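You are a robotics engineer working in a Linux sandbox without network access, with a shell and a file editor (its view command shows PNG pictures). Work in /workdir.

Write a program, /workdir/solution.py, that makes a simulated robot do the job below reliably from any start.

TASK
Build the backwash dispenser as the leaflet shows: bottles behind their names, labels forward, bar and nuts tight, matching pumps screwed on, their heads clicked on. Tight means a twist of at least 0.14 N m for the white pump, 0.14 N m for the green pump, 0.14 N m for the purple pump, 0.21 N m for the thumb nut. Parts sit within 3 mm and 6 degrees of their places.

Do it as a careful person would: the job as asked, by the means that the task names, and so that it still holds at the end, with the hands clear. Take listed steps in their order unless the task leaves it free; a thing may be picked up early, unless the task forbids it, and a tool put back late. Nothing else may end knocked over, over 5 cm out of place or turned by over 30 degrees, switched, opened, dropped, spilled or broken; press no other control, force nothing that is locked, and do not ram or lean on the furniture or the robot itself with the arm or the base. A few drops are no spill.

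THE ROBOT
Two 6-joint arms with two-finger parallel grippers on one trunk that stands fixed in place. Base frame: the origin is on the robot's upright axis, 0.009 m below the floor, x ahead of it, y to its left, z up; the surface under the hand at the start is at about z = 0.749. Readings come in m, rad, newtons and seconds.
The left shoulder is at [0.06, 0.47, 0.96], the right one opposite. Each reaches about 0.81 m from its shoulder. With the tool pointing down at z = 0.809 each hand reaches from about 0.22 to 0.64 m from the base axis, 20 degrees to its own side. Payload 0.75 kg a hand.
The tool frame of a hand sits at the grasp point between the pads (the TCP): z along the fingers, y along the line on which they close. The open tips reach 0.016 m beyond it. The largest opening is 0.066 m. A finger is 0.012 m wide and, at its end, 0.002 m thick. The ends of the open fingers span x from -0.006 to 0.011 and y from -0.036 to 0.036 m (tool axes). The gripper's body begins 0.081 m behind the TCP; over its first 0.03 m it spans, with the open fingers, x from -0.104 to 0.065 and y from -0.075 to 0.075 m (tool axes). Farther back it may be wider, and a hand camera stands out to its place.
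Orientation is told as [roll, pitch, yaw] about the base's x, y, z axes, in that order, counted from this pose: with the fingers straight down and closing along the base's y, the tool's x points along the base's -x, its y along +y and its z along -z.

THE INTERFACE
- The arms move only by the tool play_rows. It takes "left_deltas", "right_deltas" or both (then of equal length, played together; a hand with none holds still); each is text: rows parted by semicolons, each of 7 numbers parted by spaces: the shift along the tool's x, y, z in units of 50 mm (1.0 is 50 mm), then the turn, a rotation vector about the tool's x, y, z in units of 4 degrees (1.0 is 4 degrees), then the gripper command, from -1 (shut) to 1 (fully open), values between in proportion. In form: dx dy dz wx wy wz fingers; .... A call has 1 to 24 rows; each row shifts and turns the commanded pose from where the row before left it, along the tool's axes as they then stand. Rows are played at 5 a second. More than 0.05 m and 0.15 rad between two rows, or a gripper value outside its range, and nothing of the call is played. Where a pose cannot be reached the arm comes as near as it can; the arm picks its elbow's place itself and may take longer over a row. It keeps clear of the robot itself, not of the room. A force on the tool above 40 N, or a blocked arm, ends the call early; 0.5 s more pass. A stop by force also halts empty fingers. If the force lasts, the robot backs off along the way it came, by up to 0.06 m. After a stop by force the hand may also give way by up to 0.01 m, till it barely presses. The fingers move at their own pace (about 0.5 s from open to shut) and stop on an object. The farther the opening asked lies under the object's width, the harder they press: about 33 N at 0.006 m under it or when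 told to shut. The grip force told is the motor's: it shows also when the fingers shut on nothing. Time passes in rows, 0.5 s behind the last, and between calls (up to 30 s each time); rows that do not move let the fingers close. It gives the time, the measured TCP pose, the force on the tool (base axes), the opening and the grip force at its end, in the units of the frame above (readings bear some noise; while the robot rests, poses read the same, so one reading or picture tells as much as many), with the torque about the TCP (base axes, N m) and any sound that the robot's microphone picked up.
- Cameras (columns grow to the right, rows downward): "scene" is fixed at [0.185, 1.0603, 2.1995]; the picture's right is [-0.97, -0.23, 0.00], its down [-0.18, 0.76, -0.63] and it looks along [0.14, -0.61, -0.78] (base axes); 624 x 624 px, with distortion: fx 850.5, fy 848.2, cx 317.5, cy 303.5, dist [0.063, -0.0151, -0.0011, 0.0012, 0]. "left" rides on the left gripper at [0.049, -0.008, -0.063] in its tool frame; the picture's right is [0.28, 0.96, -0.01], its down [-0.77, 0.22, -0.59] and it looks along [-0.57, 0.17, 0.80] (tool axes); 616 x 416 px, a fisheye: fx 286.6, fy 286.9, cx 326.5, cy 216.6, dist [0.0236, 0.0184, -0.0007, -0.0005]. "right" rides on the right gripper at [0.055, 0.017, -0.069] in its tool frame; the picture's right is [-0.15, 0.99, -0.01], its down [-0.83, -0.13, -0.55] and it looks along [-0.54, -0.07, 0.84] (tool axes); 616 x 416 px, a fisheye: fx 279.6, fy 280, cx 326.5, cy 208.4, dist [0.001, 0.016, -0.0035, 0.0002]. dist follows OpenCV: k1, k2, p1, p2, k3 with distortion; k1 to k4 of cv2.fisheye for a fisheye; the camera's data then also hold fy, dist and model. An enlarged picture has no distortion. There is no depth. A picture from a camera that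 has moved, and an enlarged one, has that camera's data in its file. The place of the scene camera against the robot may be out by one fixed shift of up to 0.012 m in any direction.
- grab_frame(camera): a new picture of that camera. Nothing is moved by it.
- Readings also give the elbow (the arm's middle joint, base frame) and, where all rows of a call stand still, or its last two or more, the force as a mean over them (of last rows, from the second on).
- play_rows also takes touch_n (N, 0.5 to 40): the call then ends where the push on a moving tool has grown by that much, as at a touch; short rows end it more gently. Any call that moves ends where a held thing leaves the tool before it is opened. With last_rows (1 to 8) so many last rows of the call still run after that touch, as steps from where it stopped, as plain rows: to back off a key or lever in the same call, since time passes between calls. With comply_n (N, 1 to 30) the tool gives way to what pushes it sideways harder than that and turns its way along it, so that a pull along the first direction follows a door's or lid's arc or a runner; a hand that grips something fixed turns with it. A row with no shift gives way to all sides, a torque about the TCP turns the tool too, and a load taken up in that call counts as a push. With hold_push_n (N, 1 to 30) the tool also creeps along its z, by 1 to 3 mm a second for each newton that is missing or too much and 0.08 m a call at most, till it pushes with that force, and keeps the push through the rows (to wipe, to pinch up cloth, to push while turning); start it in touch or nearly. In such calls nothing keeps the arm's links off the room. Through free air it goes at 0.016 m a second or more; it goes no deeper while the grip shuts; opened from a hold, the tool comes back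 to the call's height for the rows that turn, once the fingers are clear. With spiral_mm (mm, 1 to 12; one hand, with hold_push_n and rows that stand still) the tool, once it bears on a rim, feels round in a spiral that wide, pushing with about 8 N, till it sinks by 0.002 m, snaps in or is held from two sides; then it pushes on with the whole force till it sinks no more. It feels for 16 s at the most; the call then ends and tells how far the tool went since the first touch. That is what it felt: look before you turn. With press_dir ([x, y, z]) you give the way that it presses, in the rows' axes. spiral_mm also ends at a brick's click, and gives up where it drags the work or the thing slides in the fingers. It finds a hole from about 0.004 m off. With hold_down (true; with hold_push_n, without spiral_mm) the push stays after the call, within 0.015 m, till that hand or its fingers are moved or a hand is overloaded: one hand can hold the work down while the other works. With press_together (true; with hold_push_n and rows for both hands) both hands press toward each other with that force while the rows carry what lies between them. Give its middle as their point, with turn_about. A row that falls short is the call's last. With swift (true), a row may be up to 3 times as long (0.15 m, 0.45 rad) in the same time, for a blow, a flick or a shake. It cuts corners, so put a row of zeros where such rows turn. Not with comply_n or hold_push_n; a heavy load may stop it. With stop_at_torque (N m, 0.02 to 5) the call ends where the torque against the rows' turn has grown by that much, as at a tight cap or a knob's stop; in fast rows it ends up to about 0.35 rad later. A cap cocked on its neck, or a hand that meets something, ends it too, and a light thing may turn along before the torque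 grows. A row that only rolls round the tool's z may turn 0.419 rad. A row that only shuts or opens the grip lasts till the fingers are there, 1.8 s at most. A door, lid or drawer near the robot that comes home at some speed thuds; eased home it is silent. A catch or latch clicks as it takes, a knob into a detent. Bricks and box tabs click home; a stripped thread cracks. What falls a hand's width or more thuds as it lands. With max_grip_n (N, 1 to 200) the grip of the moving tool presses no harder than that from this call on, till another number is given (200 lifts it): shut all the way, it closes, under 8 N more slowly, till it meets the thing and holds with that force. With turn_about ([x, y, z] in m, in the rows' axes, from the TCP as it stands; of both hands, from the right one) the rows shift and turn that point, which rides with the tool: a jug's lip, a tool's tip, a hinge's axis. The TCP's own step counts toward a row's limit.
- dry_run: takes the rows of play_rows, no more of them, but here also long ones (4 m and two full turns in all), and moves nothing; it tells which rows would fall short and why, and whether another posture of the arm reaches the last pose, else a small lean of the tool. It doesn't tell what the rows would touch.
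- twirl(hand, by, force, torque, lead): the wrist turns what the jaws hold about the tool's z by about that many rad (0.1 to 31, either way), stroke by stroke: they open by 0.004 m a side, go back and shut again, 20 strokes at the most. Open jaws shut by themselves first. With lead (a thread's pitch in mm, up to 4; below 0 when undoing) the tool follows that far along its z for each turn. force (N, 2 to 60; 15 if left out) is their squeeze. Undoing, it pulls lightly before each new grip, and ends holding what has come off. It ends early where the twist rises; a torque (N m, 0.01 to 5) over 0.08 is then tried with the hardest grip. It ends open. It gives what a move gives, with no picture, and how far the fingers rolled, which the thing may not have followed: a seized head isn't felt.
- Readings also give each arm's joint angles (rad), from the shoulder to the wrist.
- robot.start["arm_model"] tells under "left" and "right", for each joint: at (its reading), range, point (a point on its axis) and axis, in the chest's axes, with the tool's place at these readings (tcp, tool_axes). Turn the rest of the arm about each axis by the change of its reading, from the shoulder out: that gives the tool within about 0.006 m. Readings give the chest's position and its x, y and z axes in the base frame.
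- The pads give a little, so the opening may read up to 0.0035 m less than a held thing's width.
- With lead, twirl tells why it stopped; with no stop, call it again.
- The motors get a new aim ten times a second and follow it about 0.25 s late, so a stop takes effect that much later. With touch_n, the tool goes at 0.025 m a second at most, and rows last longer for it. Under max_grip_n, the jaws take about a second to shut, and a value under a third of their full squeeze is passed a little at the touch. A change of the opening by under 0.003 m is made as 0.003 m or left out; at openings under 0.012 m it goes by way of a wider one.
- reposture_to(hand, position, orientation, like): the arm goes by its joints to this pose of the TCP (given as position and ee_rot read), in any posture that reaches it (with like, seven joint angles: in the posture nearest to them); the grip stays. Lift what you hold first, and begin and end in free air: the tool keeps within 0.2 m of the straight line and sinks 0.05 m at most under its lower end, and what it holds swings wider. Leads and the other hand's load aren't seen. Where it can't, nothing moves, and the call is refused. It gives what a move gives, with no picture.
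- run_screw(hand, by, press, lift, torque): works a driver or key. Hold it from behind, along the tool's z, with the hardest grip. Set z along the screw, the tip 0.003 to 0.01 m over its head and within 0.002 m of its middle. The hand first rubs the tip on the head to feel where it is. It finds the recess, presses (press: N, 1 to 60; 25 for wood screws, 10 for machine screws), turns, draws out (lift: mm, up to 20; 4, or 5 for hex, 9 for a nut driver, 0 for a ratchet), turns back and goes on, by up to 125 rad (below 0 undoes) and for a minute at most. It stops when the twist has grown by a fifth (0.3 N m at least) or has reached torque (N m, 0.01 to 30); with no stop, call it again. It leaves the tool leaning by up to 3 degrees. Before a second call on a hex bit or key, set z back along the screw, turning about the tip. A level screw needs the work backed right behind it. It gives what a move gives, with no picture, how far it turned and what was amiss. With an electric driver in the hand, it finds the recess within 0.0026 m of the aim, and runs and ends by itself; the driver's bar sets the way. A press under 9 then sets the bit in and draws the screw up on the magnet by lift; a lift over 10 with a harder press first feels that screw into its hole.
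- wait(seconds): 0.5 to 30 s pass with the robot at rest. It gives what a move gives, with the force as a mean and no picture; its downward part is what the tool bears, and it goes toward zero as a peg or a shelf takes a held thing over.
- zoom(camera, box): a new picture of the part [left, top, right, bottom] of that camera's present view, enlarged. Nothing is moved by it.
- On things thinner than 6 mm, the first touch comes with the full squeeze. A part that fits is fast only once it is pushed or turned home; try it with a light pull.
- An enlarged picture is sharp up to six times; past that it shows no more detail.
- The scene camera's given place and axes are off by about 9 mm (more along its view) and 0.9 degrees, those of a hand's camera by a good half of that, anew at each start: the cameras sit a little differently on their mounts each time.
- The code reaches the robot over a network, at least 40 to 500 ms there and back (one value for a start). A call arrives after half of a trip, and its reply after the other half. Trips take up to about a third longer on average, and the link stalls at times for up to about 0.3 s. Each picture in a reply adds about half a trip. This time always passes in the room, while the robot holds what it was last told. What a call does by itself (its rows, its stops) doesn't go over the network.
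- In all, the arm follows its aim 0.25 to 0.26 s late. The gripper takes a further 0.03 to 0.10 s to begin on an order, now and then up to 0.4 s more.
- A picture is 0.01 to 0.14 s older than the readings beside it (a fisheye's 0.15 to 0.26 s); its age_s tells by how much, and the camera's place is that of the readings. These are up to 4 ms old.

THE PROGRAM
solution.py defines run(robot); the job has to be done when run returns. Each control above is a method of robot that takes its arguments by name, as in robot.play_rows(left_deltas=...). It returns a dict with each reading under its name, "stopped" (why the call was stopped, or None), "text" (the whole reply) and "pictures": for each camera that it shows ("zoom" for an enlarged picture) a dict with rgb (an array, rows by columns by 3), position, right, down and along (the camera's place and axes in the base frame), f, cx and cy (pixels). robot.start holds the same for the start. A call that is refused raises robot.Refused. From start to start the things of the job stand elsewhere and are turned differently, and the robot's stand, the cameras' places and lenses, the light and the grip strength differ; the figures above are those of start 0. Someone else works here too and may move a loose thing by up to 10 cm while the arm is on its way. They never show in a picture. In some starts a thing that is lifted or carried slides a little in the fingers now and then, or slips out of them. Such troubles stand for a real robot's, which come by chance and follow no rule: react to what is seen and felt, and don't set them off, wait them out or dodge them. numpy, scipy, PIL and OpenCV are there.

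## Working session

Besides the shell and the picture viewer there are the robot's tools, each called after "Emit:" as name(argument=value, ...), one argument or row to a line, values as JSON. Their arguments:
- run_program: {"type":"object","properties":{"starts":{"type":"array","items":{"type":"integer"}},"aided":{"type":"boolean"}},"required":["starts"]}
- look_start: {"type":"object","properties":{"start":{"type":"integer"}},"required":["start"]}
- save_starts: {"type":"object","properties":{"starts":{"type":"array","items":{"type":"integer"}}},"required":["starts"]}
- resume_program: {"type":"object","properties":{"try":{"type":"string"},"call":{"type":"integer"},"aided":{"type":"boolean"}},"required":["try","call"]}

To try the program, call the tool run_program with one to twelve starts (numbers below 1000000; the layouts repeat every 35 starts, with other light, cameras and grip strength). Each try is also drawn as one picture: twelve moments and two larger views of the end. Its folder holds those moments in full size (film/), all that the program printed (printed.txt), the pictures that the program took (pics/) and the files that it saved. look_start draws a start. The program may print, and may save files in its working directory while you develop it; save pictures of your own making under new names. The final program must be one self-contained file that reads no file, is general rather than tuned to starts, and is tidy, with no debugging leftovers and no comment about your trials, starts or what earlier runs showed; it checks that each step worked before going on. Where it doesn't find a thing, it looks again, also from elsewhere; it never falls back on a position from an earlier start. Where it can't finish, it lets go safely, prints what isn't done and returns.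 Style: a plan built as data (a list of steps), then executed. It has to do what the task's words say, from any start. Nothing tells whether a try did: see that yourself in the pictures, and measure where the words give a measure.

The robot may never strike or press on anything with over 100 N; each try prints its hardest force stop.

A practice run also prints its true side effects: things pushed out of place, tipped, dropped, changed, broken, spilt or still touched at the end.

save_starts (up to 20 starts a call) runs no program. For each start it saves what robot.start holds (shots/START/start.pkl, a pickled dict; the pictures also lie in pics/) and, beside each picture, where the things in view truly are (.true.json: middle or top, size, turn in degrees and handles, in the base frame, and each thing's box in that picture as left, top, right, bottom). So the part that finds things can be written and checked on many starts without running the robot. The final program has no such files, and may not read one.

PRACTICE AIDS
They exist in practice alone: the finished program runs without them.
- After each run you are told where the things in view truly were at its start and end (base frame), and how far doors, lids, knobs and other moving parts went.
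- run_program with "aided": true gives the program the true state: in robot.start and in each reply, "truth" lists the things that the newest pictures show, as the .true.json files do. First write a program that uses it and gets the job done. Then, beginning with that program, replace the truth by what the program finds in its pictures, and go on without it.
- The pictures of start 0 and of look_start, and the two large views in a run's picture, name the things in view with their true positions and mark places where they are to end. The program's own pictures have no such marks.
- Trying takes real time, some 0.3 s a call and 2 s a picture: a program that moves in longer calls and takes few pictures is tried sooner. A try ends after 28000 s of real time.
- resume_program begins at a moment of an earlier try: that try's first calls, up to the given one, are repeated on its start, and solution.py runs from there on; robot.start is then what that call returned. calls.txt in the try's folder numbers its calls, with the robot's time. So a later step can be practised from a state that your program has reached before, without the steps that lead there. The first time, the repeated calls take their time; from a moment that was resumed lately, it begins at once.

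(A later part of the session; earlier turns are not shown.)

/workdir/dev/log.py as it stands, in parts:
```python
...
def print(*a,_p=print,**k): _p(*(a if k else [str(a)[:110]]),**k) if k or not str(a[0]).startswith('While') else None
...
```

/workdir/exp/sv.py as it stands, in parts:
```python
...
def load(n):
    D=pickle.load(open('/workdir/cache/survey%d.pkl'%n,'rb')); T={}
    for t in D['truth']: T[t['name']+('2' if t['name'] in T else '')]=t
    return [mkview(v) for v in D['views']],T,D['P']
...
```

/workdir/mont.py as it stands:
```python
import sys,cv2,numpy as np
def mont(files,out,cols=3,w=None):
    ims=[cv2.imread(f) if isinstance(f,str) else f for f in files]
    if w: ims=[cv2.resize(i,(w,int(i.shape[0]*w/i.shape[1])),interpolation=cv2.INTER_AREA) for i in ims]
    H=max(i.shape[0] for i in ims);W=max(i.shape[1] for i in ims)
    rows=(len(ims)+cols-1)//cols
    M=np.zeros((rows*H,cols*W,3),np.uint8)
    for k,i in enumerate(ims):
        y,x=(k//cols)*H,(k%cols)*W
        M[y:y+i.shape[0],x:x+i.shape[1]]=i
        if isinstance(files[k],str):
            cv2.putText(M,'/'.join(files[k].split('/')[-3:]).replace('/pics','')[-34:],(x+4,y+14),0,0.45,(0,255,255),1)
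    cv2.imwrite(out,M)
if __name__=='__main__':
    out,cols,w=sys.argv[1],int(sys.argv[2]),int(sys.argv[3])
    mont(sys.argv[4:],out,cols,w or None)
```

```bash
cd /workdir && W=200 N=60 ./lg 075 193 1247 1300; ls runs/075_start193/pics | tail -40 | head -30; cat exp/sv.py | head -30
```

```text
1247 fit#157 green head 0.89 [0.2 -0.1 -0.4 -1.6 3.6 4.8] [318.9 -17.9 868.] y108.1 t2.3 T[330 -14 879] y108 t2
1247 fit#158 green head 0.89 [0. -0. -0. -0.4 0.7 0.2] [318.9 -17.9 868.] y108.1 t2.2 T[330 -14 879] y108 t2
1247 seated green head True [0.6 0.3 -1.4 34.8 -18.1 9.1]
1247 STEP 15 click the purple head on cpu63
1247 pick purple head right lean 0.4 cost 0.9 r 0.41->0.57 to [297.8 48.6 864.] y107.5 t0.0
1253 fit#159 purple head 0.80 [0.5 -0.2 -0.2 0. 0. 3.1] [466.8 -423.3 736.2] y-117.3 t0.0 T[460 -418 747] y-117 t0
1253 fit#160 purple head 0.80 [-0. 0. 0. 0. 0. 1.1] [466.7 -423.2 736.2] y-117.2 t0.0 T[460 -418 747] y-117 t0
1263 lower m12.0 0.7/19.4 1.9/18.1 0.4/15.8 1.1/13.8 0.7/10.4 0.4/9.9 0.8/8.5 1.0/6.5 0.9/3.4 0.8/-1.0 F [-10.6 1.7 2.5]
1264 grasp w20.4 g33 [467.3 -422.8 756.5] T[461 -418 747] y-117 t0
1267 fit#161 purple head 0.83 [0.6 -0.2 0.6 -36.5 -41.2 -13.] [467.6 -422.9 767.3] y-118.1 t2.8 T[461 -418 778] y-117 t0
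1271 fit#162 purple pump 0.67 [0.9 -0.4 2.9 0. 0. 0.] [298.7 48.2 843.6] y107.5 t0.0 T[300 49 823] y-177 t0
1272 fit#163 purple head 0.48 ALT11(0.22) NO [-5.2 -1. -0.2 -80.9 417.9 3.4] [270.1 91.4 917.3] y106.8 t24.0 T[285 97 936] y115 t3
1272 fit#164 purple head 0.63 ALT11(0.25) [6.6 1.9 -5.4 -16.6 490. -100.9] [281.9 94.3 912.1] y99.9 t27.8 T[285 97 936] y115 t3
1276 fit#165 purple pump 0.54 [-0.1 -0.1 0.4 0. 0. -0.] [298.5 48.1 844.] y107.5 t0.0 T[300 49 823] y-177 t0
1276 fit#166 purple pump 0.71 [-0. -0.2 0.3 0. 0. 0.] [298.5 47.8 844.3] y107.5 t0.0 T[300 49 823] y-177 t0
1277 fit#167 purple head 0.66 ALT7(0.61) [1.7 0.9 -0.6 12.3 -0.2 -4.8] [298.9 49.6 904.6] y107.5 t0.9 T[289 51 927] y119 t32
1290 lower m4.7 0.8/23.3 1.1/18.2 1.1/13.8 0.6/10.2 0.5/8.9 0.6/7.5 0.4/7.5 1.9/4.0 0.9/2.4 1.1/2.2 1.3/2.0 1.3/2.0 0.7/-0.1 F [-0.8 4.6 2.]
1291 !! heard: thud, thud
1294 fit#168 purple pump 0.83 [0.1 0.1 0.1 0. 0. 0.] [298.6 47.9 844.4] y107.5 t0.0 T[300 49 823] y-177 t0
1295 fit#169 purple head 0.25 NO [0.2 0.8 -1. -8.3 -9.5 -31.4] [298.3 48.1 870.1] y106.2 t1.0 T[114 174 56] y180 t0
1295 fit#170 purple head 0.25 NO [0.2 0.8 -1. -8.3 -9.5 -31.4] [298.3 48.1 870.1] y106.2 t1.0 T[114 174 56] y180 t0
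1295 seated purple head False [-0.5 -0.6 3.5 -9.3 5.5 7.7]
1295 EXC Setback the purple head doesn't sit right
838_zoom.json
838_zoom.png
839_zoom.json
839_zoom.png
844_zoom.json
844_zoom.png
845_zoom.json
845_zoom.png
864_zoom.json
864_zoom.png
868_zoom.json
868_zoom.png
905_zoom.json
905_zoom.png
906_zoom.json
906_zoom.png
907_zoom.json
907_zoom.png
909_zoom.json
909_zoom.png
915_zoom.json
915_zoom.png
933_zoom.json
933_zoom.png
937_zoom.json
937_zoom.png
938_zoom.json
938_zoom.png
945_zoom.json
945_zoom.png
import glob
exec(''.join(open(f).read() for f in sorted(glob.glob('/workdir/src/[a-z]_*.py'))))
import pickle,sys,time; sys.path.insert(0,'/workdir')
from mont import mont
np.set_printoptions(precision=2,suppress=True,linewidth=200)
def mkview(d):
    v=View.__new__(View); v.carried=[]; v.blinds=[]; v.__dict__.update(d)
    if 'jpg' in d: v.rgb=cv2.imdecode(d['jpg'],1)
    return v
def load(n):
    D=pickle.load(open('/workdir/cache/survey%d.pkl'%n,'rb')); T={}
    for t in D['truth']: T[t['name']+('2' if t['name'] in T else '')]=t
    return [mkview(v) for v in D['views']],T,D['P']
LAY=sorted(int(f.split('survey')[-1][:-4]) for f in glob.glob('/workdir/cache/survey*.pkl'))
def bgr(rgb,g=.8): return np.ascontiguousarray((255*(rgb[...,::-1]/255.)**g).astype(np.uint8))
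def tthings(T):
    s=T['dispenser base']['size'][0]/.310; out={}
    for n,t in T.items():
        k='head' if 'head' in n else None if 'stand' in n or 'rest' in n or 'leaflet' in n else [k for k in KINDS if k in n][0]
        if not k: continue
        P=frame(t['centre'][:2]+[t['foot_top_z'][0]],rot_z(np.radians(t['yaw'])))
        if k=='head': P=P@frame([0,.0112*s,0])
        if k=='pump': P[2,3]=t['foot_top_z'][1]-.0342*s
        out[n]=Thing(k,P,s)
    return out
def overlay(v,things,crop=None,size=400):
    im=bgr(v.rgb); im[v.free==0]//=2; im[v.free==0,1]+=40
    pts=np.vstack([outline(t,v,[o for o in things if o is not t])[0] for t in things]); o=np.zeros(2); k=size/im.shape[0]
    if crop is not None:
        p=v.project(crop.outer(crop.shape.points)); h=(p.max(0)-p.min(0)).max()*.6; o=(p.max(0)+p.min(0))/2-h; k=size/2/h
```

```bash
cd /workdir && W=190 N=110 ./lg 075 191 1010 1270
```

```text
1012 fit#123 white pump 0.74 [-0.6 -0.1 -0.3 0. 0. 0.] [409.9 -115. 861.7] y140.1 t0.0 T[415 -114 835] y21 t0
1013 fit#124 white head 0.78 [0.6 0.2 0.2 -4. 3.7 0.9] [410.9 -114.7 891.7] y139.0 t1.7 T[423 -106 900] y139 t3
1013 fit#125 white head 0.79 [0. 0. -0. -0.2 1. 0.3] [411. -114.7 891.7] y139.0 t1.7 T[423 -106 900] y139 t3
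1013 seated white head True [1. 0.3 5.3 -28.8 -7.9 -20.]
1020 lower m0.0 4.2/20.4 3.6/12.5 1.5/8.3 0.8/6.2 0.1/3.9 0.1/2.4 0.7/0.4 F [5.5 5.3 3.]
1027 !! heard: snap
1034 roll 1.59 M-0.02 [410.1 -113.6 948.6]
1035 fit#126 white pump 0.71 [0.5 0.6 -0.1 0. 0. 0.] [410.5 -114.4 861.6] y140.1 t0.0 T[416 -114 835] y22 t0
1035 fit#127 white head 0.75 [0. -0. -1.5 36.8 -14.9 -9.] [410.8 -114.4 886.4] y138.4 t1.4 T[423 -106 895] y139 t0
1035 fit#128 white head 0.75 [0. 0.1 -0. 5.1 -3.1 1.4] [410.9 -114.3 886.4] y138.5 t1.6 T[423 -106 895] y139 t0
1035 home white head True [0.4 0.1 0. 13.2 -25.4 -28.]
1038 fit#129 white pump 0.74 [-0.2 -0.4 -0.3 0. 0. 0.] [410.2 -114.8 861.3] y140.1 t0.0 T[416 -114 835] y22 t0
1039 fit#130 white head 0.78 [0.4 0.4 0.1 1.1 -1.2 -0.4] [411. -114.3 886.2] y138.5 t1.7 T[423 -106 895] y139 t0
1039 fit#131 white head 0.77 [0. 0. -0. 0.6 -0.4 0.1] [411. -114.3 886.2] y138.5 t1.8 T[423 -106 895] y139 t0
1039 seated white head True [0.8 0.6 0.1 14.9 -26.9 -28.3]
1039 STEP 14 click the green head on cpu62
1039 pick green head right lean 0.1 cost 0.2 r 0.43->0.50 to [353.7 -68.7 884.7] y140.1 t0.0
1046 fit#132 green head 0.78 [0.2 -0.2 -1.7 0. 0. 4.1] [471.4 -342.4 745.1] y-30.4 t0.0 T[471 -351 755] y-30 t0
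1046 fit#133 green head 0.78 [-0. -0.1 -0.1 0. 0. 0.1] [471.3 -342.5 745.] y-30.4 t0.0 T[471 -351 755] y-30 t0
1058 lower m12.0 1.9/21.9 1.1/18.2 0.8/15.9 0.3/15.1 0.3/13.8 1.0/12.7 0.6/11.5 1.2/9.9 0.8/9.3 0.1/7.5 0.4/3.6 0.8/-0.6 F [-8.5 -3.6 2.8]
1059 grasp w21.7 g32 [469.7 -344.9 766.4] T[471 -350 755] y-30 t0
1062 fit#134 green head 0.72 [-0.4 -0.4 0.6 6.1 -1.7 4.9] [471. -342.6 775.5] y-30.2 t0.4 T[471 -350 785] y-30 t0
1067 fit#135 green pump 0.73 [-0.2 0.5 1.5 0. 0. -0.] [353.6 -68.2 861.5] y140.1 t0.0 T[359 -68 835] y128 t0
1068 fit#136 green head 0.74 [0. -0.1 2. -17.2 10. -1.6] [319.3 -47.5 940.8] y140.0 t1.4 T[330 -39 950] y140 t0
1072 fit#137 green pump 0.70 [0.3 0. -0.2 0. 0. -0.] [353.9 -68.2 861.3] y140.1 t0.0 T[359 -68 835] y128 t0
1072 fit#138 green pump 0.72 [0.1 -0. 0.1 0. 0. 0.] [354. -68.2 861.4] y140.1 t0.0 T[359 -68 835] y128 t0
1073 fit#139 green head 0.74 ALT7(0.65) [0.4 0.5 0.1 75.1 -53.1 3.3] [353.7 -68.3 921.1] y140.5 t5.1 T[365 -60 930] y140 t1
1085 lower m4.9 0.3/23.3 0.7/19.4 0.4/12.7 0.4/9.7 0.4/8.4 0.7/7.2 0.4/6.4 0.4/5.0 0.4/3.7 0.3/2.0 0.6/1.4 0.8/1.3 F [5.3 8.2 11.1]
1089 fit#140 green pump 0.66 [-0.1 -0.1 0.5 0. 0. -0.] [353.9 -68.3 861.9] y140.1 t0.0 T[358 -68 835] y130 t0
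1090 fit#141 green head 0.74 [-0.2 -0.4 0. -22.3 4.1 -6.9] [353.7 -67.9 891.3] y139.7 t0.5 T[365 -59 900] y140 t3
1090 fit#142 green head 0.72 [-0. -0.1 -0. -6.2 1.1 -0.5] [353.7 -67.9 891.3] y139.7 t0.8 T[365 -59 900] y140 t3
1090 seated green head True [-0.2 0.4 4.7 -14.6 0. -8.2]
1093 fit#143 green pump 0.70 [-1.3 -0.5 -0.3 0. 0. 0.] [352.6 -68.8 861.6] y140.1 t0.0 T[358 -68 835] y130 t0
1094 fit#144 green head 0.82 [1.1 0.3 0.6 -10.7 -1.3 0.7] [353.5 -68.1 891.6] y139.7 t1.4 T[365 -59 900] y140 t3
1094 fit#145 green head 0.82 [0.1 -0. -0.1 -2.6 -1.8 0.] [353.6 -68.1 891.5] y139.7 t1.6 T[365 -59 900] y140 t3
1094 seated green head True [1. 0.7 5.2 -27.8 -3.1 -7.6]
1102 lower m0.0 4.9/17.0 0.8/11.6 0.4/8.7 0.6/6.9 0.5/2.4 0.2/2.2 0.7/1.3 0.3/0.2 F [2. 3.2 4.7]
1107 !! heard: snap
1117 fit#146 green pump 0.59 [0.9 1.5 0.2 0. 0. 0.] [353.5 -67.3 861.8] y140.1 t0.0 T[359 -66 835] y130 t0
1117 fit#147 green head 0.70 [-0.2 0.1 -1.7 43.1 -4.8 -8.7] [353.7 -67. 886.4] y139.2 t1.0 T[365 -58 895] y140 t1
1117 fit#148 green head 0.72 [0. 0.1 -0. 10.5 -1.5 2.2] [353.7 -66.9 886.3] y139.3 t1.6 T[365 -58 895] y140 t1
1117 home green head True [0.1 0.4 -0.2 25.8 -9.1 -14.2]
1120 fit#149 green pump 0.75 [-0.1 -0.2 -0.1 0. 0. 0.] [353.4 -67.4 861.7] y140.1 t0.0 T[359 -66 835] y130 t0
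1121 fit#150 green head 0.81 [0.7 0.2 -0.7 -6.2 -14.7 2.3] [354.3 -66.8 885.6] y139.5 t1.8 T[365 -58 895] y140 t1
1121 fit#151 green head 0.82 [0.1 -0. -0. -1.7 -3.8 -0.2] [354.4 -66.8 885.5] y139.5 t1.9 T[365 -58 895] y140 t1
1121 seated green head True [1. 0.6 -0.9 18. -27.6 -11.8]
1121 STEP 15 click the purple head on cpu65
1121 pick purple head right lean 0.1 cost 0.3 r 0.37->0.51 to [297.6 -21. 885.9] y140.1 t0.0
1128 fit#152 purple head 0.78 [0.5 -0.7 -1.9 0. 0. -4.4] [434.3 -450.2 744.8] y-75.6 t0.0 T[430 -452 755] y-75 t0
1128 fit#153 purple head 0.77 [0.1 0. -0.1 0. 0. 1.2] [434.4 -450.2 744.7] y-75.5 t0.0 T[430 -452 755] y-75 t0
1140 lower m12.0 0.8/22.3 0.8/17.3 0.6/16.4 2.3/15.1 0.7/14.4 1.0/12.9 1.2/11.1 0.9/8.8 1.3/6.9 0.6/4.2 0.6/0.8 1.4/-0.0 F [4.1 1. 1.6]
1141 grasp w21.7 g32 [434.1 -451.8 766.6] T[431 -452 755] y-75 t0
1144 fit#154 purple head 0.81 ALT7(0.78) [-0.6 -0.4 1.2 -39.2 56.7 -10.9] [434.8 -451.8 776.5] y-76.0 t3.8 T[431 -453 786] y-75 t0
1149 fit#155 purple pump 0.75 [0.2 -0.1 0.5 0. 0. 0.] [297.8 -21.1 861.6] y140.1 t0.0 T[302 -21 835] y171 t0
1150 fit#156 purple head 0.77 ALT8(0.76) [-0.1 -0.4 0.1 -85.9 26.2 -0.7] [334.5 -33.8 933.3] y140.5 t5.9 T[346 -24 941] y141 t4
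1154 fit#157 purple pump 0.53 [-0.5 2. -4.4 0. 0. -0.] [297.3 -19. 857.2] y140.1 t0.0 T[302 -21 835] y171 t0
1154 fit#158 purple pump 0.63 [-0.5 -0.4 0.2 0. 0. 0.] [296.9 -19.4 857.4] y140.1 t0.0 T[302 -21 835] y171 t0
1155 fit#159 purple head 0.79 ALT8(0.76) [-0.3 -0.7 -0.8 -102.7 32. -1.6] [296.2 -22.2 920.6] y140.3 t6.2 T[307 -13 929] y141 t4
1166 lower m4.9 1.6/22.0 1.2/18.6 0.2/12.7 0.7/9.9 0.7/7.5 0.1/7.5 0.3/7.4 0.9/6.8 0.5/5.4 0.5/5.0 1.0/4.8 F [5.2 8.1 11.1]
1168 fit#160 purple pump 0.46 [1.6 0.9 0. 0. 0. 0.] [298.4 -18.6 857.4] y140.1 t0.0 T[302 -20 835] y172 t0
1169 fit#161 purple head 0.75 [0.3 0.1 0.9 3.8 -2.8 -3.2] [297.7 -18.1 915.3] y139.9 t0.2 T[309 -10 924] y140 t3
1176 lower m4.9 1.1/25.3 1.4/17.6 0.6/13.0 0.3/11.5 1.1/9.5 1.0/8.6 1.0/8.5 F [5.2 10.8 10.7]
1178 fit#162 purple pump 0.55 [0.4 0.8 0.1 0. 0. 0.] [298.9 -17.8 857.4] y140.1 t0.0 T[302 -20 835] y172 t0
1179 fit#163 purple head 0.78 ALT8(0.74) [-0.1 -0.4 0. -90.6 29.2 2.6] [297.7 -19.8 918.4] y140.0 t5.8 T[309 -11 927] y140 t4
1192 lower m4.9 0.2/23.8 1.3/18.3 1.1/14.2 0.7/10.5 1.1/10.6 0.4/8.8 0.5/8.6 0.7/8.6 0.2/8.7 0.5/8.8 0.8/8.6 0.3/8.6 0.2/8.7 F [4.1 7.5 6.8]
1194 fit#164 purple pump 0.49 [0.1 1.2 0. 0. 0. 0.] [299. -16.6 857.5] y140.1 t0.0 T[302 -20 835] y172 t0
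1195 fit#165 purple head 0.76 ALT8(0.74) [-0.4 -0.9 0.3 -101.6 32.2 -10.2] [297.5 -18.3 912.4] y139.2 t5.3 T[309 -10 921] y140 t1
1205 lower m4.9 1.1/23.2 1.6/17.4 1.1/14.2 0.9/11.5 0.2/9.0 0.5/8.9 0.1/8.8 0.2/8.8 0.4/8.7 0.5/8.7 F [3.9 8.4 10.5]
1207 fit#166 purple pump 0.57 [0.1 -0.5 0. 0. 0. 0.] [299. -17.2 857.5] y140.1 t0.0 T[302 -20 835] y172 t0
1208 fit#167 purple head 0.70 [-0.2 -0.2 0. -18.9 8.9 -12.6] [297.6 -19.1 918.4] y138.8 t0.5 T[309 -11 928] y140 t0
1217 lower m4.9 0.9/25.0 1.1/18.5 0.6/11.1 0.8/9.1 0.8/8.5 0.6/8.5 0.6/8.5 0.3/8.5 0.4/8.4 F [3.8 10.3 11.7]
1219 fit#168 purple pump 0.57 [-0.3 -0.3 0. 0. 0. 0.] [298.7 -17.4 857.6] y140.1 t0.0 T[302 -20 835] y172 t0
1220 fit#169 purple head 0.72 [-0.2 -0.4 0.1 -36.3 10.4 -1.4] [298.9 -19.4 918.3] y140.2 t1.6 T[310 -11 927] y141 t0
1232 lower m4.9 1.4/23.6 0.4/17.0 0.8/14.2 0.2/10.3 0.1/8.6 0.5/8.5 0.5/8.5 0.6/8.5 0.2/8.5 0.6/8.6 0.3/8.5 0.7/8.5 F [4.7 6. 9.8]
1234 fit#170 purple pump 0.59 [0.3 0.6 0.1 0. 0. 0.] [299. -16.8 857.6] y140.1 t0.0 T[302 -20 835] y172 t0
1235 fit#171 purple head 0.71 [0. -0. 0. -14.9 5.1 -8.5] [295.9 -19.8 917.] y139.5 t0.5 T[307 -11 926] y141 t2
1246 lower m4.9 2.1/23.7 1.5/18.7 0.7/13.5 0.5/11.0 0.8/9.7 1.1/8.8 1.1/8.8 0.7/8.8 0.4/8.8 0.4/8.7 0.8/8.4 F [4.8 8.6 10.7]
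1248 fit#172 purple pump 0.57 [0.2 -0.1 0. 0. 0. 0.] [299.2 -17. 857.7] y140.1 t0.0 T[302 -20 835] y172 t0
1249 fit#173 purple head 0.70 [-0.1 -0.8 0.2 -31.4 10.1 -6.3] [298.8 -16. 917.4] y139.3 t1.3 T[310 -7 926] y141 t1
1256 lower m4.9 0.6/22.3 1.3/15.8 0.8/12.1 1.5/11.3 0.3/8.8 0.2/6.4 0.1/5.5 F [2.4 3.8 10.2]
1258 fit#174 purple pump 0.65 [-0.3 -0.6 0. 0. 0. 0.] [298.9 -17.5 858.3] y140.1 t0.0 T[302 -20 835] y172 t0
1259 fit#175 purple head 0.70 [-0.2 -0.4 0.1 -36.7 9.2 5.6] [298.4 -18.5 919.8] y139.9 t0.4 T[309 -10 929] y142 t4
1259 EXC Setback the purple head won't go in
1264 fit#176 purple head 0.79 ALT7(0.75) [-0.3 -0.4 2.2 -53.4 57.3 -0.6] [433.4 -442.5 778.3] y-75.2 t3.9 T[431 -444 789] y-74 t7
```

```bash
cd /workdir && python3 - <<'E'
import pickle
T=pickle.load(open('runs/075_start191/trail.pkl','rb'))
last=None
for n,tr in T:
    for t in tr:
        if t['name'].startswith('white') and 'head' in t['name'] and n>1000: print(n,[round(x*1e3) for x in t['centre']],t['yaw'],t['tilt'],end=' | ')
E
echo; sed -n 1036,1046p runs/075_start191/calls.txt | cut -c1-220; W=190 N=30 ./lg 075 191 1264 1400 'pick|STEP|seated|EXC|lower'
```

```text
1008 [423, -106, 900] 139.0 3 | 1009 [423, -106, 900] 139.0 3 | 1012 [423, -106, 900] 139.0 3 | 1013 [423, -106, 900] 139.0 3 | 1033 [423, -106, 895] 139.0 0 | 1035 [423, -106, 895] 139.0 0 | 1038 [423, -106, 895] 139.0 0 | 1039 [423, -106, 895] 139.0 0 | 1046 [423, -106, 895] 139.0 0 | 1062 [423, -106, 895] 139.0 0 | 1067 [423, -106, 895] 139.0 0 | 1068 [423, -106, 895] 139.0 0 | 1072 [423, -106, 895] 139.0 0 | 1073 [423, -106, 895] 139.0 0 | 1089 [423, -106, 895] 139.0 0 | 1090 [423, -106, 895] 139.0 0 | 1093 [423, -106, 895] 139.0 0 | 1094 [423, -106, 895] 139.0 0 | 1115 [423, -106, 895] 139.0 0 | 1117 [423, -106, 895] 139.0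 0 | 1120 [423, -106, 895] 139.0 0 | 1121 [423, -106, 895] 139.0 0 | 1128 [423, -106, 895] 139.0 0 | 1144 [423, -106, 895] 139.0 0 | 1149 [423, -106, 895] 139.0 0 | 1150 [423, -106, 895] 139.0 0 | 1154 [423, -106, 895] 139.0 0 | 1155 [423, -106, 895] 139.0 0 | 1168 [423, -106, 895] 139.0 0 | 1169 [423, -106, 895] 139.0 0 | 1178 [423, -106, 895] 139.0 0 | 1179 [423, -106, 895] 139.0 0 | 1194 [423, -106, 895] 139.0 0 | 1195 [423, -106, 895] 139.0 0 | 1207 [423, -106, 895] 139.0 0 | 1208 [423, -106, 895] 139.0 0 | 1219 [423, -106, 895] 139.0 0 | 1220 [423, -106, 895] 139.0 0 | 1234 [423, -106, 895] 139.0 0 | 1235 [423, -106, 895] 139.0 0 | 1248 [423, -106, 895] 139.0 0 | 1249 [423, -106, 895] 139.0 0 | 1258 [423, -106, 895] 139.0 0 | 1259 [423, -106, 895] 139.0 0 | 1264 [422, -106, 896] 147.0 5 | 1278 [422, -106, 896] 147.0 5 | 1282 [422, -106, 896] 147.0 5 | 1284 [422, -106, 896] 147.0 5 | 1286 [422, -106, 896] 147.0 5 | 1288 [422, -106, 896] 147.0 5 | 1293 [422, -106, 896] 147.0 5 | 1295 [422, -106, 896] 147.0 5 | 1297 [422, -106, 896] 147.0 5 | 1299 [422, -106, 896] 147.0 5 | 1302 [422, -106, 896] 147.0 5 | 1303 [422, -106, 896] 147.0 5 | 1304 [422, -106, 896] 147.0 5 | 1305 [422, -106, 896] 147.0 5 | 1306 [422, -106, 896] 147.0 5 | 1307 [422, -106, 896] 147.0 5 | 1311 [422, -106, 896] 147.0 5 | 1327 [422, -106, 896] 147.0 5 | 1332 [422, -106, 896] 147.0 5 | 1333 [422, -106, 896] 147.0 5 | 1337 [422, -105, 896] 147.0 5 | 1338 [422, -105, 896] 147.0 5 | 1355 [422, -105, 896] 147.0 4 | 1356 [422, -105, 896] 147.0 4 | 1360 [422, -105, 896] 147.0 4 | 1361 [422, -105, 896] 147.0 4 | 1382 [422, -105, 896] 147.0 4 | 1384 [422, -105, 896] 147.0 4 | 1387 [422, -105, 896] 147.0 4 | 1388 [422, -105, 896] 147.0 4 | 
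1036 1529.4 s play_rows
1037 1530.8 s play_rows
1038 1531.0 s zoom
1039 1531.2 s zoom
1040 1533.0 s play_rows
1041 1534.8 s play_rows
1042 1540.3 s play_rows
1043 1541.1 s play_rows
1044 1543.3 s play_rows
1045 1545.0 s play_rows
1046 1545.1 s zoom
1274 lower m0.0 2.1/21.3 1.1/15.8 1.4/10.8 0.4/7.5 0.4/4.4 0.9/3.1 0.4/1.5 0.5/1.0 0.3/0.8 0.3/0.8 F [-8.5 -0.7 10.3]
1307 STEP 15 click the purple head on cpu71
1307 pick purple head right lean 0.0 cost 0.4 r 0.37->0.51 to [298.9 -17.4 883.] y140.2 t0.0
1323 lower m12.0 1.6/22.4 0.8/19.7 0.8/16.5 0.4/15.4 0.6/14.2 1.1/12.0 0.5/11.2 0.5/10.2 0.2/8.0 0.3/4.9 0.5/2.0 0.4/-0.5 F [2.9 -0.4 3.5]
1351 lower m4.9 1.1/23.8 1.4/14.9 1.6/12.1 0.2/10.1 0.2/7.2 0.8/6.9 0.2/6.2 0.1/4.6 0.1/4.1 0.6/3.9 0.5/2.7 0.7/2.1 0.8/1.4 F [2.4 8.4 11.6]
1356 seated purple head True [-0.2 0.3 4.9 14.4 -11.8 -10.8]
1361 seated purple head True [0.7 0.2 5.1 21. -46.2 -13.1]
1368 lower m0.0 3.1/20.7 1.0/15.5 0.9/11.4 0.8/6.4 0.9/5.2 0.7/2.0 0.5/0.4 F [2.1 3.3 4.4]
1388 seated purple head True [0.5 0.4 -0.6 23.7 -37.3 -14.]
```

```bash
cd /workdir && cat src/b_arm.py
```

```text
# ---------------------------------------------------------------- the arms

class Arm:
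    """One arm. Poses are true ones: the readings corrected by the calibrated errors."""

    # joint zeros (6), camera shift (3) and turn (3), foot shift (3) and lean (2)
    ERROR_SPREAD = np.array([0.03, 0.015, 0.015, 0.06, 0.06, 0.06] + [0.005] * 3 + [0.006] * 3
                            + [0.004] * 3 + [0.008] * 2)
    LEAST_ELBOW = 0.22
    JOINT_MARGIN = 0.07

    def __init__(self, robot, hand):
        self.robot, self.hand = robot, hand
        self.chain = Chain(robot.start, hand)
        self.shoulder = self.chain.shoulder
        self.errors = np.zeros(len(self.ERROR_SPREAD))
        self.fingers, self.last_opening = 1.0, FULL_OPENING
        self.lead = np.zeros(6)
        self.held, self.hold = None, None  # the thing in the fingers, and its pose in the tool's frame
        self.read(robot.start)
        self.camera = Camera(robot, hand, self)
        self.told_mount = inverse(self.chain.pose(self.q)) @ self.camera.told
        self.rest = tool_pose([-0.05, SIDE[hand] * 0.71, 1.06], SIDE[hand] * 2.0)  # in nobody's way

    def read(self, reply):
        hand = self.hand
        q = np.array(reply[hand + "_joint angles"])[JOINTS]
        told = frame(reply[hand + "_position"], Rotation.from_euler("xyz", reply[hand + "_ee_rot"]).as_matrix() @ DOWN)
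        tool, jacobian = self.chain.jacobian(q)
        weight = np.array([5.0] * 3 + [1.0] * 3)
        a = jacobian * weight[:, None]
        self.q = q + np.linalg.solve(a.T @ a + np.eye(6), a.T @ (gap(tool, told) * weight))
        self.reply = reply
        self.width = reply[hand + "_gripper_width"]
        self.force = np.array(reply.get(hand + "_mean force", reply[hand + "_contact_force"]))
        return reply

    def foot(self):
        """How the whole arm stands off its nominal place."""
        origin = frame(self.chain.points[0])
        return nudged(origin, np.append(self.errors[12:], 0.0)) @ inverse(origin)

    def pose_at(self, q):
        return self.foot() @ self.chain.pose(q + self.errors[:6])

    @property
    def pose(self):
        return self.pose_at(self.q)

    @property
    def mount(self):
        return nudged(self.told_mount, self.errors[6:12])

    @property
    def stick(self):
        """How far each joint's aim has to lead before the joint follows."""
        reach = self.distance(self.chain.pose(self.q)[:3, 3])
        return np.array([0.003, 0.007 + 0.028 * reach, 0.008, 0.0015, 0.0015, 0.001])

    @property
    def hulls(self):
        """For the column, each link and the hand, points that span it."""
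        joints = [self.shoulder - 0.1 * UP, *self.chain.links(self.q)[1][[1, 2, 4]], apply(self.pose, -0.03 * UP)]
        hand = apply(self.pose, CUBE * [0.09, 0.08, 0.045] + [-0.02, 0, -0.105])
        ball = 0.05 * unit(np.vstack([CUBE, STAR]))
        return [hand] + [np.vstack([a + ball, b + ball]) for a, b in zip(joints, joints[1:])]

    def distance(self, point):
        return norm(np.asarray(point)[..., :2] - self.shoulder[:2])

    def outward(self, point):
        return bearing(np.asarray(point)[:2] - self.shoulder[:2])

    def strain(self, poses):
        """How ill each of many tool poses suits the arm: 0 at ease, 1 nearly stretched, infinite out of reach."""
        wrist = poses[..., :3, 3] - WRIST * poses[..., :3, 2] - self.shoulder
        stretch, out = norm(wrist), unit(wrist * [1, 1, 0])
        slope = (np.arcsin(wrist[..., 2] / stretch) - np.arccos(np.minimum(stretch / 0.606, 1)))[..., None]
        forearm = out * np.cos(slope) + UP * np.sin(slope)
        hinge = unit(np.cross(forearm, poses[..., :3, 2]))
        twist, pitch = angle_between(hinge, np.cross(UP, out)), angle_between(forearm, poses[..., :3, 2])
        roll = angle_between(hinge, poses[..., :3, 1])
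        reached = (stretch > 0.22) & (stretch < 0.584) & (pitch > 0.2) & (pitch < 2.0) & (twist < 1.5) & (roll < 2.92)
        strain = (np.maximum(stretch - 0.5, 0) / 0.07) ** 2 + np.where(roll < 2.7, 0.02, 1.3) * roll ** 2
        return np.where(reached, strain + 0.2 * twist ** 2 / pitch + 2 * np.maximum(0.6 - pitch, 0), np.inf)

    def solve(self, goal, near=None):
        """Joint readings that put the tool at goal, well inside the arm's limits, or None."""
        wrist = goal[:3, 3] - WRIST * goal[:3, 2]
        if not 0.17 < norm(wrist - self.shoulder) < 0.61:
            return None
        if near is None:
            swing = self.outward(wrist)
            roll = wrap(swing - bearing(goal[:, 1]) + np.pi / 2)
            near = np.array([-SIDE[self.hand] * swing, 0.5, 1.1, 0.0, 1.4, -SIDE[self.hand] * roll])
        q = self.chain.solve(inverse(self.foot()) @ goal, near + self.errors[:6])
        if q is None:
            return None
        q = q - self.errors[:6]
        q[5] = wrap(q[5])
        inside = np.all(q > self.chain.low + self.JOINT_MARGIN) and np.all(q < self.chain.high - self.JOINT_MARGIN)
        return q if inside and q[2] > self.LEAST_ELBOW and q[4] > 0.08 else None

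    def drawn_in(self, pose, stretch=0.58):
        """The pose, shifted toward the shoulder as far as it takes to keep the wrist within stretch of it."""
        wrist = pose[:3, 3] - WRIST * pose[:3, 2] - self.shoulder
        excess = norm(wrist[:2]) - np.sqrt(max(stretch ** 2 - wrist[2] ** 2, 0.04))
        return shifted(pose, -max(excess, 0) * unit(wrist * [1, 1, 0]))

    def row(self, step):
        values = np.concatenate([step[:3, 3] / 0.05, np.degrees(rotvec(step[:3, :3])) / 4, [self.fingers]])
        return " ".join("%.5f" % v for v in values)

    def play(self, steps, **options):
        """Play steps given in the tool's frame. True if all of them ran."""
        for first in range(0, len(steps), 24):
            rows = ";".join(self.row(step) for step in steps[first:first + 24])
            reply = self.read(self.robot.play_rows(**{self.hand + "_deltas": rows}, **options))
            if self.held and reply["stopped"]:
                self.read(self.robot.wait(seconds=1))
            if self.held and self.width < 0.012:
                thing, self.held = self.held, None
                raise Setback(f"the {thing} slipped out of the fingers", thing)
            if reply["stopped"] or "out of reach" in reply["text"]:
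                return False
        return True

    def follow(self, poses, rest=0, **options):
        steps = []
        for a, b in zip(poses, poses[1:]):
            twist = gap(a, b)
            count = int(max(norm(twist[:3]) / 0.049, norm(twist[3:]) / 0.148)) + 1
            between = [nudged(a, twist * k / count) for k in range(count + 1)]
            steps += [inverse(c) @ d for c, d in zip(between, between[1:])]
        return self.play(steps + [np.eye(4)] * rest, **options)

    def command(self, turns, **options):
        """Turn the joints' aims through the given offsets, and keep track of how far they lead the joints."""
        before = self.q
        done = self.follow([self.chain.pose(self.q + self.lead + turn) for turn in [0, *turns]], **options)
        self.lead = done * self.lead_after(turns[-1], self.q - before)
        return done

    def lead_after(self, asked, moved):
        """A joint that has moved is at the limit of its friction, whatever the sums say."""
        lead, limit = self.lead + asked - moved, 0.8 * self.stick * np.sign(moved)
        sure = np.clip(np.abs(moved) / 0.002 - 0.3, 0, 1) * (asked * moved > 0)
        return np.clip(lead + sure * (limit - lead), -self.stick, self.stick)

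    def swing(self, route, pace=0.04):
        """Go through a list of joint postures, with a soft start and end."""
        route = np.array([self.q] + list(route))
        fine = np.vstack([np.linspace(a, b, 16, endpoint=False) for a, b in zip(route, route[1:])] + [route[-1:]])
        poses = [self.pose_at(q) for q in fine]
        twists = np.array([gap(a, b) for a, b in zip(poses, poses[1:])])
        rows = np.append(0, np.cumsum(np.maximum(norm(twists[:, :3]) / pace, norm(twists[:, 3:]) / 0.135) + 1e-9))
        speed = np.array([0.3, 0.7] + [1.0] * max(0, int(np.ceil(rows[-1] - 2.3))) + [0.75, 0.4, 0.15])
        marks = np.cumsum(speed) * rows[-1] / speed.sum()
        turns = np.array([np.interp(marks, rows, fine[:, j]) for j in range(6)]).T - self.q
        lead, stick = self.lead, 0.6 * self.stick
        for turn, change in zip(turns, np.diff(turns, axis=0, prepend=0)):
            lead = np.clip(lead + 2 * change, -stick, stick)
            turn += lead - self.lead
        return self.command(turns, rest=1)

    def step(self, goal, pace=0.008):
        """One short move to goal through free air. Each joint's friction is taken up first."""
        target = self.chain.solve(inverse(self.foot()) @ goal, self.q + self.errors[:6])
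        if target is None:
            return False
        turn = target - self.errors[:6] - self.q
        take_up = np.sign(turn) * np.maximum(0.85 * self.stick - np.sign(turn) * self.lead, 0)
        twist = gap(self.pose, goal)
        count = int(max(norm(twist[:3]) / pace, norm(twist[3:]) / 0.1)) + 1
        return self.command([take_up + turn * k / count for k in range(count + 1)])

    def glide(self, goal):
        """A straight move to goal, in steps that each make up for the errors of the last."""
        start = self.pose
        twist = gap(start, goal)
        count = int(norm(twist[:3]) / 0.03) + 1
        for k in range(count):
            if not any(self.step(nudged(start, twist * (k + 1) / count)) for _ in range(2)):
                raise Setback("the hand can't go on")

    def nudge(self, key, shift):
        """A fine shift of the key point, which is given in the tool's frame.

        Rows that don't turn the tool are followed best, so this finds the one that, after friction, gives the shift.
        """
        tool, jacobian = self.chain.jacobian(self.q)
        by_joints = jacobian[:3] - skew(tool[:3, :3] @ key) @ jacobian[3:]
        by_shift = np.linalg.inv(self.chain.jacobian(self.q + self.lead)[1])[:, :3]
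        asked, stick = np.zeros(3), 0.8 * self.stick
        for _ in range(40):
            lead = self.lead + by_shift @ asked
            free = lead - np.clip(lead, np.minimum(-stick, self.lead), np.maximum(stick, self.lead))
            asked += 0.5 * (shift - by_joints @ free) - 0.02 * asked
        return self.slide(asked)

    def lower(self, key, target, mouth, play, line=UP):
        """Bring the key point down on target, and give the height above it at which it arrives or is held up.

        From the height mouth down, the way is narrow: there the key point has to be within play of the line.
        """
        unmet, waits, slant = 0.0, 0, line[:2] / line[2]
        off = target - apply(self.pose, key)
        for _ in range(70):
            over = -off[2] - mouth
            if off[2] > -0.0005 or self.force[2] > 10 or unmet > (0.012 if over > 0.005 else 0.006):
                break
            drop = np.clip(0.35 * over, 0.0015, 0.008) if over > -0.003 else min(0.003, 0.0005 - off[2])
            aside = off[:2] - slant * off[2]
            if 0 < over < 0.004 and norm(aside) > play and waits < 6:
                drop, waits = 0.0002, waits + 1
            self.nudge(key, np.append(0.8 * aside - slant * drop, -drop))
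            before, off = off, target - apply(self.pose, key)
            sunk = off[2] - before[2]
            unmet = max(unmet + drop - 2 * max(sunk, 0.0), 0.0)
        return -off[2]

    def feel_down(self, key):
        """Press down lightly and feel round for a hole. Gives how far the key point sinks."""
        before = apply(self.pose, key)
        self.play([np.eye(4)] * 4, hold_push_n=8, spiral_mm=4, press_dir=(-self.pose[2, :3]).tolist())
        self.lead = np.zeros(6)
        return (before - apply(self.pose, key))[2]

    def slide(self, shift, pace=0.003, **options):
        """Shift the command without turning it."""
        before = self.q
        tool, jacobian = self.chain.jacobian(self.q + self.lead)
        count = int(norm(shift) / pace) + 1
        done = self.play([frame(shift @ tool[:3, :3] / count)] * count, **options)
        self.lead = done * self.lead_after(np.linalg.inv(jacobian)[:, :3] @ shift, self.q - before)
        return done

    def set_opening(self, width):
        self.fingers = float(np.clip(2 * width / FULL_OPENING - 1, -1, 1))
        self.last_opening = width or self.last_opening
        self.play([np.eye(4)] * 3)
        return self.width


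def way_out(tool):
    """The steepest way up that doesn't move the fingers toward what is between them."""
    return unit(UP - tool[:3, 1] * tool[2, 1])


def backed_off(tool, distance):
    return shifted(tool, distance * way_out(tool))


def tool_pose(position, yaw, lean=0.0):
    """Fingers down at position, the camera facing along yaw, the fingers leaning that way by lean."""
    return frame(position, rot_z(yaw) @ rot([0, -lean, 0]) @ DOWN)


# ---------------------------------------------------------------- the cameras

# the corners of one finger in the tool's frame, y counted from its pad
FINGER = np.array([[-3, 0, 16.5], [9, 0, 16.5], [-3, 3, 16.5], [9, 3, 16.5], [-3, 0, 4], [9, 0, 4],
                   [-31, 6, -62], [31, 6, -50], [-31, 27, -80], [31, 24, -50], [-31, 8, -80]]) / 1000
PLATE = CUBE * [0.245, 0.6, 0.015] + [-0.055, 0, 0.827]  # the one that the arms stand on


def sample(image, pixels):
    pixels = np.asarray(pixels, np.float32)
    flat = np.clip(pixels.reshape(len(pixels), -1, 2), -10, 2000)
    values = cv2.remap(image, flat, None, cv2.INTER_LINEAR, borderMode=cv2.BORDER_REPLICATE)
    return values.reshape(pixels.shape[:-1] + image.shape[2:])


class View:
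    """An undistorted picture and the pose of its camera. A hand's view also knows of the fingers and their load."""

    def __init__(self, rgb, f, centre, pose, arm=None):
        self.rgb, self.f, self.centre, self.pose = rgb, f, centre, pose
        self.tool, self.carried, self.blinds = None, [], []
        if arm:
            self.tool, self.opening = pose @ inverse(arm.mount), arm.width
            self.carried = [Thing(arm.held.kind, self.tool @ arm.hold, arm.held.size)] if arm.held else []

    @property
    def eye(self):
        return self.pose[:3, 3]

    def project(self, points):
        p = (np.asarray(points) - self.eye) @ self.pose[:3, :3]
        return p[..., :2] / np.maximum(p[..., 2:], 0.005) * self.f + self.centre

    def rays(self, pixels):
        xy = (np.asarray(pixels) - self.centre) / self.f
        return unit(np.concatenate([xy, np.ones(xy.shape[:-1] + (1,))], -1) @ self.pose[:3, :3].T)

    def from_above(self, image, corner, cell, cells):
        """An image of this view's size, cast onto a level grid."""
        to_camera = self.pose[:3, :3].T @ np.c_[[0, cell, 0], [cell, 0, 0], corner - self.eye]
        warp = np.array([[self.f, 0, self.centre[0]], [0, self.f, self.centre[1]], [0, 0, 1]]) @ to_camera
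        return cv2.warpPerspective(image, warp, cells[::-1], flags=cv2.WARP_INVERSE_MAP | cv2.INTER_LINEAR,
                                   borderMode=cv2.BORDER_REPLICATE)

    @cached_property
    def log(self):
        return np.log(cv2.GaussianBlur(self.rgb.astype(np.float32), (0, 0), 0.8) + 20)

    @cached_property
    def free(self):
        """1 where the picture shows the room, 0 on the robot itself and at the border."""
        free, blinds = np.pad(np.ones(np.array(self.rgb.shape[:2]) - 8, np.uint8), 4), self.blinds
        if self.tool is not None:
            blinds = [apply(self.tool, (FINGER + [0, self.opening / 2, 0]) * [1, side, 1]) for side in (-1, 1)]
        for hull in blinds:
            self.fill(free, hull, 0)
        return free

    def fill(self, mask, hull, value):
        cv2.fillConvexPoly(mask, cv2.convexHull(self.project(hull).astype(np.int32)), value)

    def sees(self, points, things=()):
        seen = (sample(self.free, self.project(points)) > 0) & ((points - self.eye) @ self.pose[:3, 2] > 0.02)
        for thing in [*things, *self.carried]:
            if seen.any():
                seen[seen] = ~thing.hides(points[seen], self.eye)
        return seen


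class Photo(View):
    """A view that a camera has just given. Its pose can be worked out anew as the calibration improves."""

    def __init__(self, camera, picture):
        super().__init__(np.ascontiguousarray(picture["rgb"], np.uint8), picture["f"],
                         np.array([picture["cx"], picture["cy"]]) - 0.5, camera.pose, camera.arm)
        self.camera, self.told, self.q = camera, camera_pose(picture), camera.arm and camera.arm.q
        self.blinds = [PLATE] + [hull for arm in camera.bystanders for hull in arm.hulls]
        self.place()

    def place(self):
        arm = self.camera.arm
        if arm:
            self.tool = arm.pose_at(self.q)
            mount = inverse(arm.chain.pose(self.q)) @ self.told
            mount = nudged(arm.told_mount, 0.5 * gap(arm.told_mount, mount))
            self.pose = self.tool @ nudged(mount, arm.errors[6:12])
        else:
            self.pose = nudged(self.told, self.camera.errors)


class Camera:
    ERROR_SPREAD = np.array([0.015] * 3 + [0.015] * 3)

    def __init__(self, robot, name, arm=None, bystanders=()):
        """A camera that rides on an arm, or a fixed one in whose view the bystanding arms may be."""
        self.robot, self.name, self.arm, self.bystanders = robot, name, arm, bystanders
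        picture = robot.start["pictures"][name]
        self.size = np.array(picture["rgb"].shape[1::-1])
        self.focal = np.array([picture["f"], picture.get("fy", picture["f"])])
        self.centre = np.array([picture["cx"], picture["cy"]])
        self.bend = np.array(picture.get("dist", [0.0, 0.0]))[:2]
        self.fisheye = picture.get("model") == "fisheye"
        self.told = camera_pose(picture)
        self.errors = np.zeros(6)

    @property
    def pose(self):
        return self.arm.pose @ self.arm.mount if self.arm else nudged(self.told, self.errors)

    def pixels(self, points):
        """Where points lie in the camera's plain, distorted picture."""
        p = apply(inverse(self.pose), points)
        radius = np.arctan2(norm(p[:, :2]), p[:, 2])
        radius = np.minimum(radius, 1.3) if self.fisheye else np.tan(np.minimum(radius, 0.9))
        radius = radius * (1 + self.bend[0] * radius ** 2 + self.bend[1] * radius ** 4)
        return unit(p[:, :2]) * radius[:, None] * self.focal + self.centre

    def zoom(self, middle, half):
        half = np.clip(half, 40, self.size.min() / 2 - 1)
        limit = np.minimum(self.size / 2, 235) if self.fisheye else self.size / 2
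        middle = np.clip(middle, self.size / 2 - limit + half, self.size / 2 + limit - half)
        box = [int(round(v)) for v in (*(middle - half), *(middle + half))]
        return Photo(self, self.robot.zoom(camera=self.name, box=box)["pictures"]["zoom"])

    def preview(self, tool):
        """A blank view, to tell what would show with the hand at that pose."""
        return View(np.zeros((160, 160, 3), np.uint8), 100, np.array([80, 80]), tool @ self.arm.mount, self.arm)

    def wide(self):
        return self.zoom(self.size / 2, 190 if self.fisheye else 1000)

    def look(self, points):
        """An enlarged picture that takes in the points."""
        pixels = np.clip(self.pixels(points), 0, self.size)
        low, high = pixels.min(0), pixels.max(0)
        return self.zoom((low + high) / 2, (high - low).max() / 2)

    def look_at(self, thing, margin):
        return self.look((thing.outer(thing.shape.points[::3])[:, None] + margin * STAR).reshape(-1, 3))
```

```bash
cd /workdir && sed -n 1256,1266p runs/075_start191/calls.txt; ls cache/ck | grep '^191_'; ls runs/075_start191/pics | grep -E '^12(5|6)'; cat runs/075_start191/pics/1259_zoom.json | head -40 | tr -d '\n ' ; echo; grep -n "is_over_seat" -A6 src/d_model.py; ls runs/075_start191/film | head -20
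```

```text
1256 1776.1 s play_rows
1257 1777.8 s play_rows
1258 1777.9 s zoom
1259 1778.2 s zoom
1260 1779.7 s play_rows
1261 1780.9 s play_rows
1262 1786.4 s play_rows
1263 1788.6 s play_rows
1264 1788.8 s zoom
1265 1790.2 s play_rows
1266 1792.0 s play_rows
191_1009.1.pkl
191_1153.8.pkl
191_122.3.pkl
191_1297.7.pkl
191_1436.8.pkl
191_145.8.pkl
191_1530.8.pkl
191_1628.7.pkl
191_1856.2.pkl
191_195.5.pkl
191_221.1.pkl
191_375.4.pkl
191_464.6.pkl
191_544.4.pkl
191_609.8.pkl
191_818.2.pkl
1258_zoom.json
1258_zoom.png
1259_zoom.json
1259_zoom.png
125_zoom.json
125_zoom.png
{"position":[0.2713,-0.0694,0.9918],"right":[-0.8825,0.4658,0.0636],"down":[0.3803,0.6279,0.6792],"along":[0.2764,0.6236,-0.7312],"f":1303.2,"cx":323.5,"cy":210.9,"age_s":0.227}
231:    def is_over_seat(self):
232-        return self.host is not None and norm(gap(self.seat, self.pose)[:2]) < 0.025
233-
234-    def at(self, x, y, z):
235-        """The frame at a place on the thing, given in millimetres of its nominal size."""
236-        return self.pose @ frame(np.array([x, y, z]) * self.size / 1000)
237-
00_0s.png
01_48s.png
02_106s.png
03_194s.png
04_312s.png
05_485s.png
06_742s.png
07_916s.png
08_1128s.png
09_1393s.png
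10_1713s.png
11_1969s.png
```

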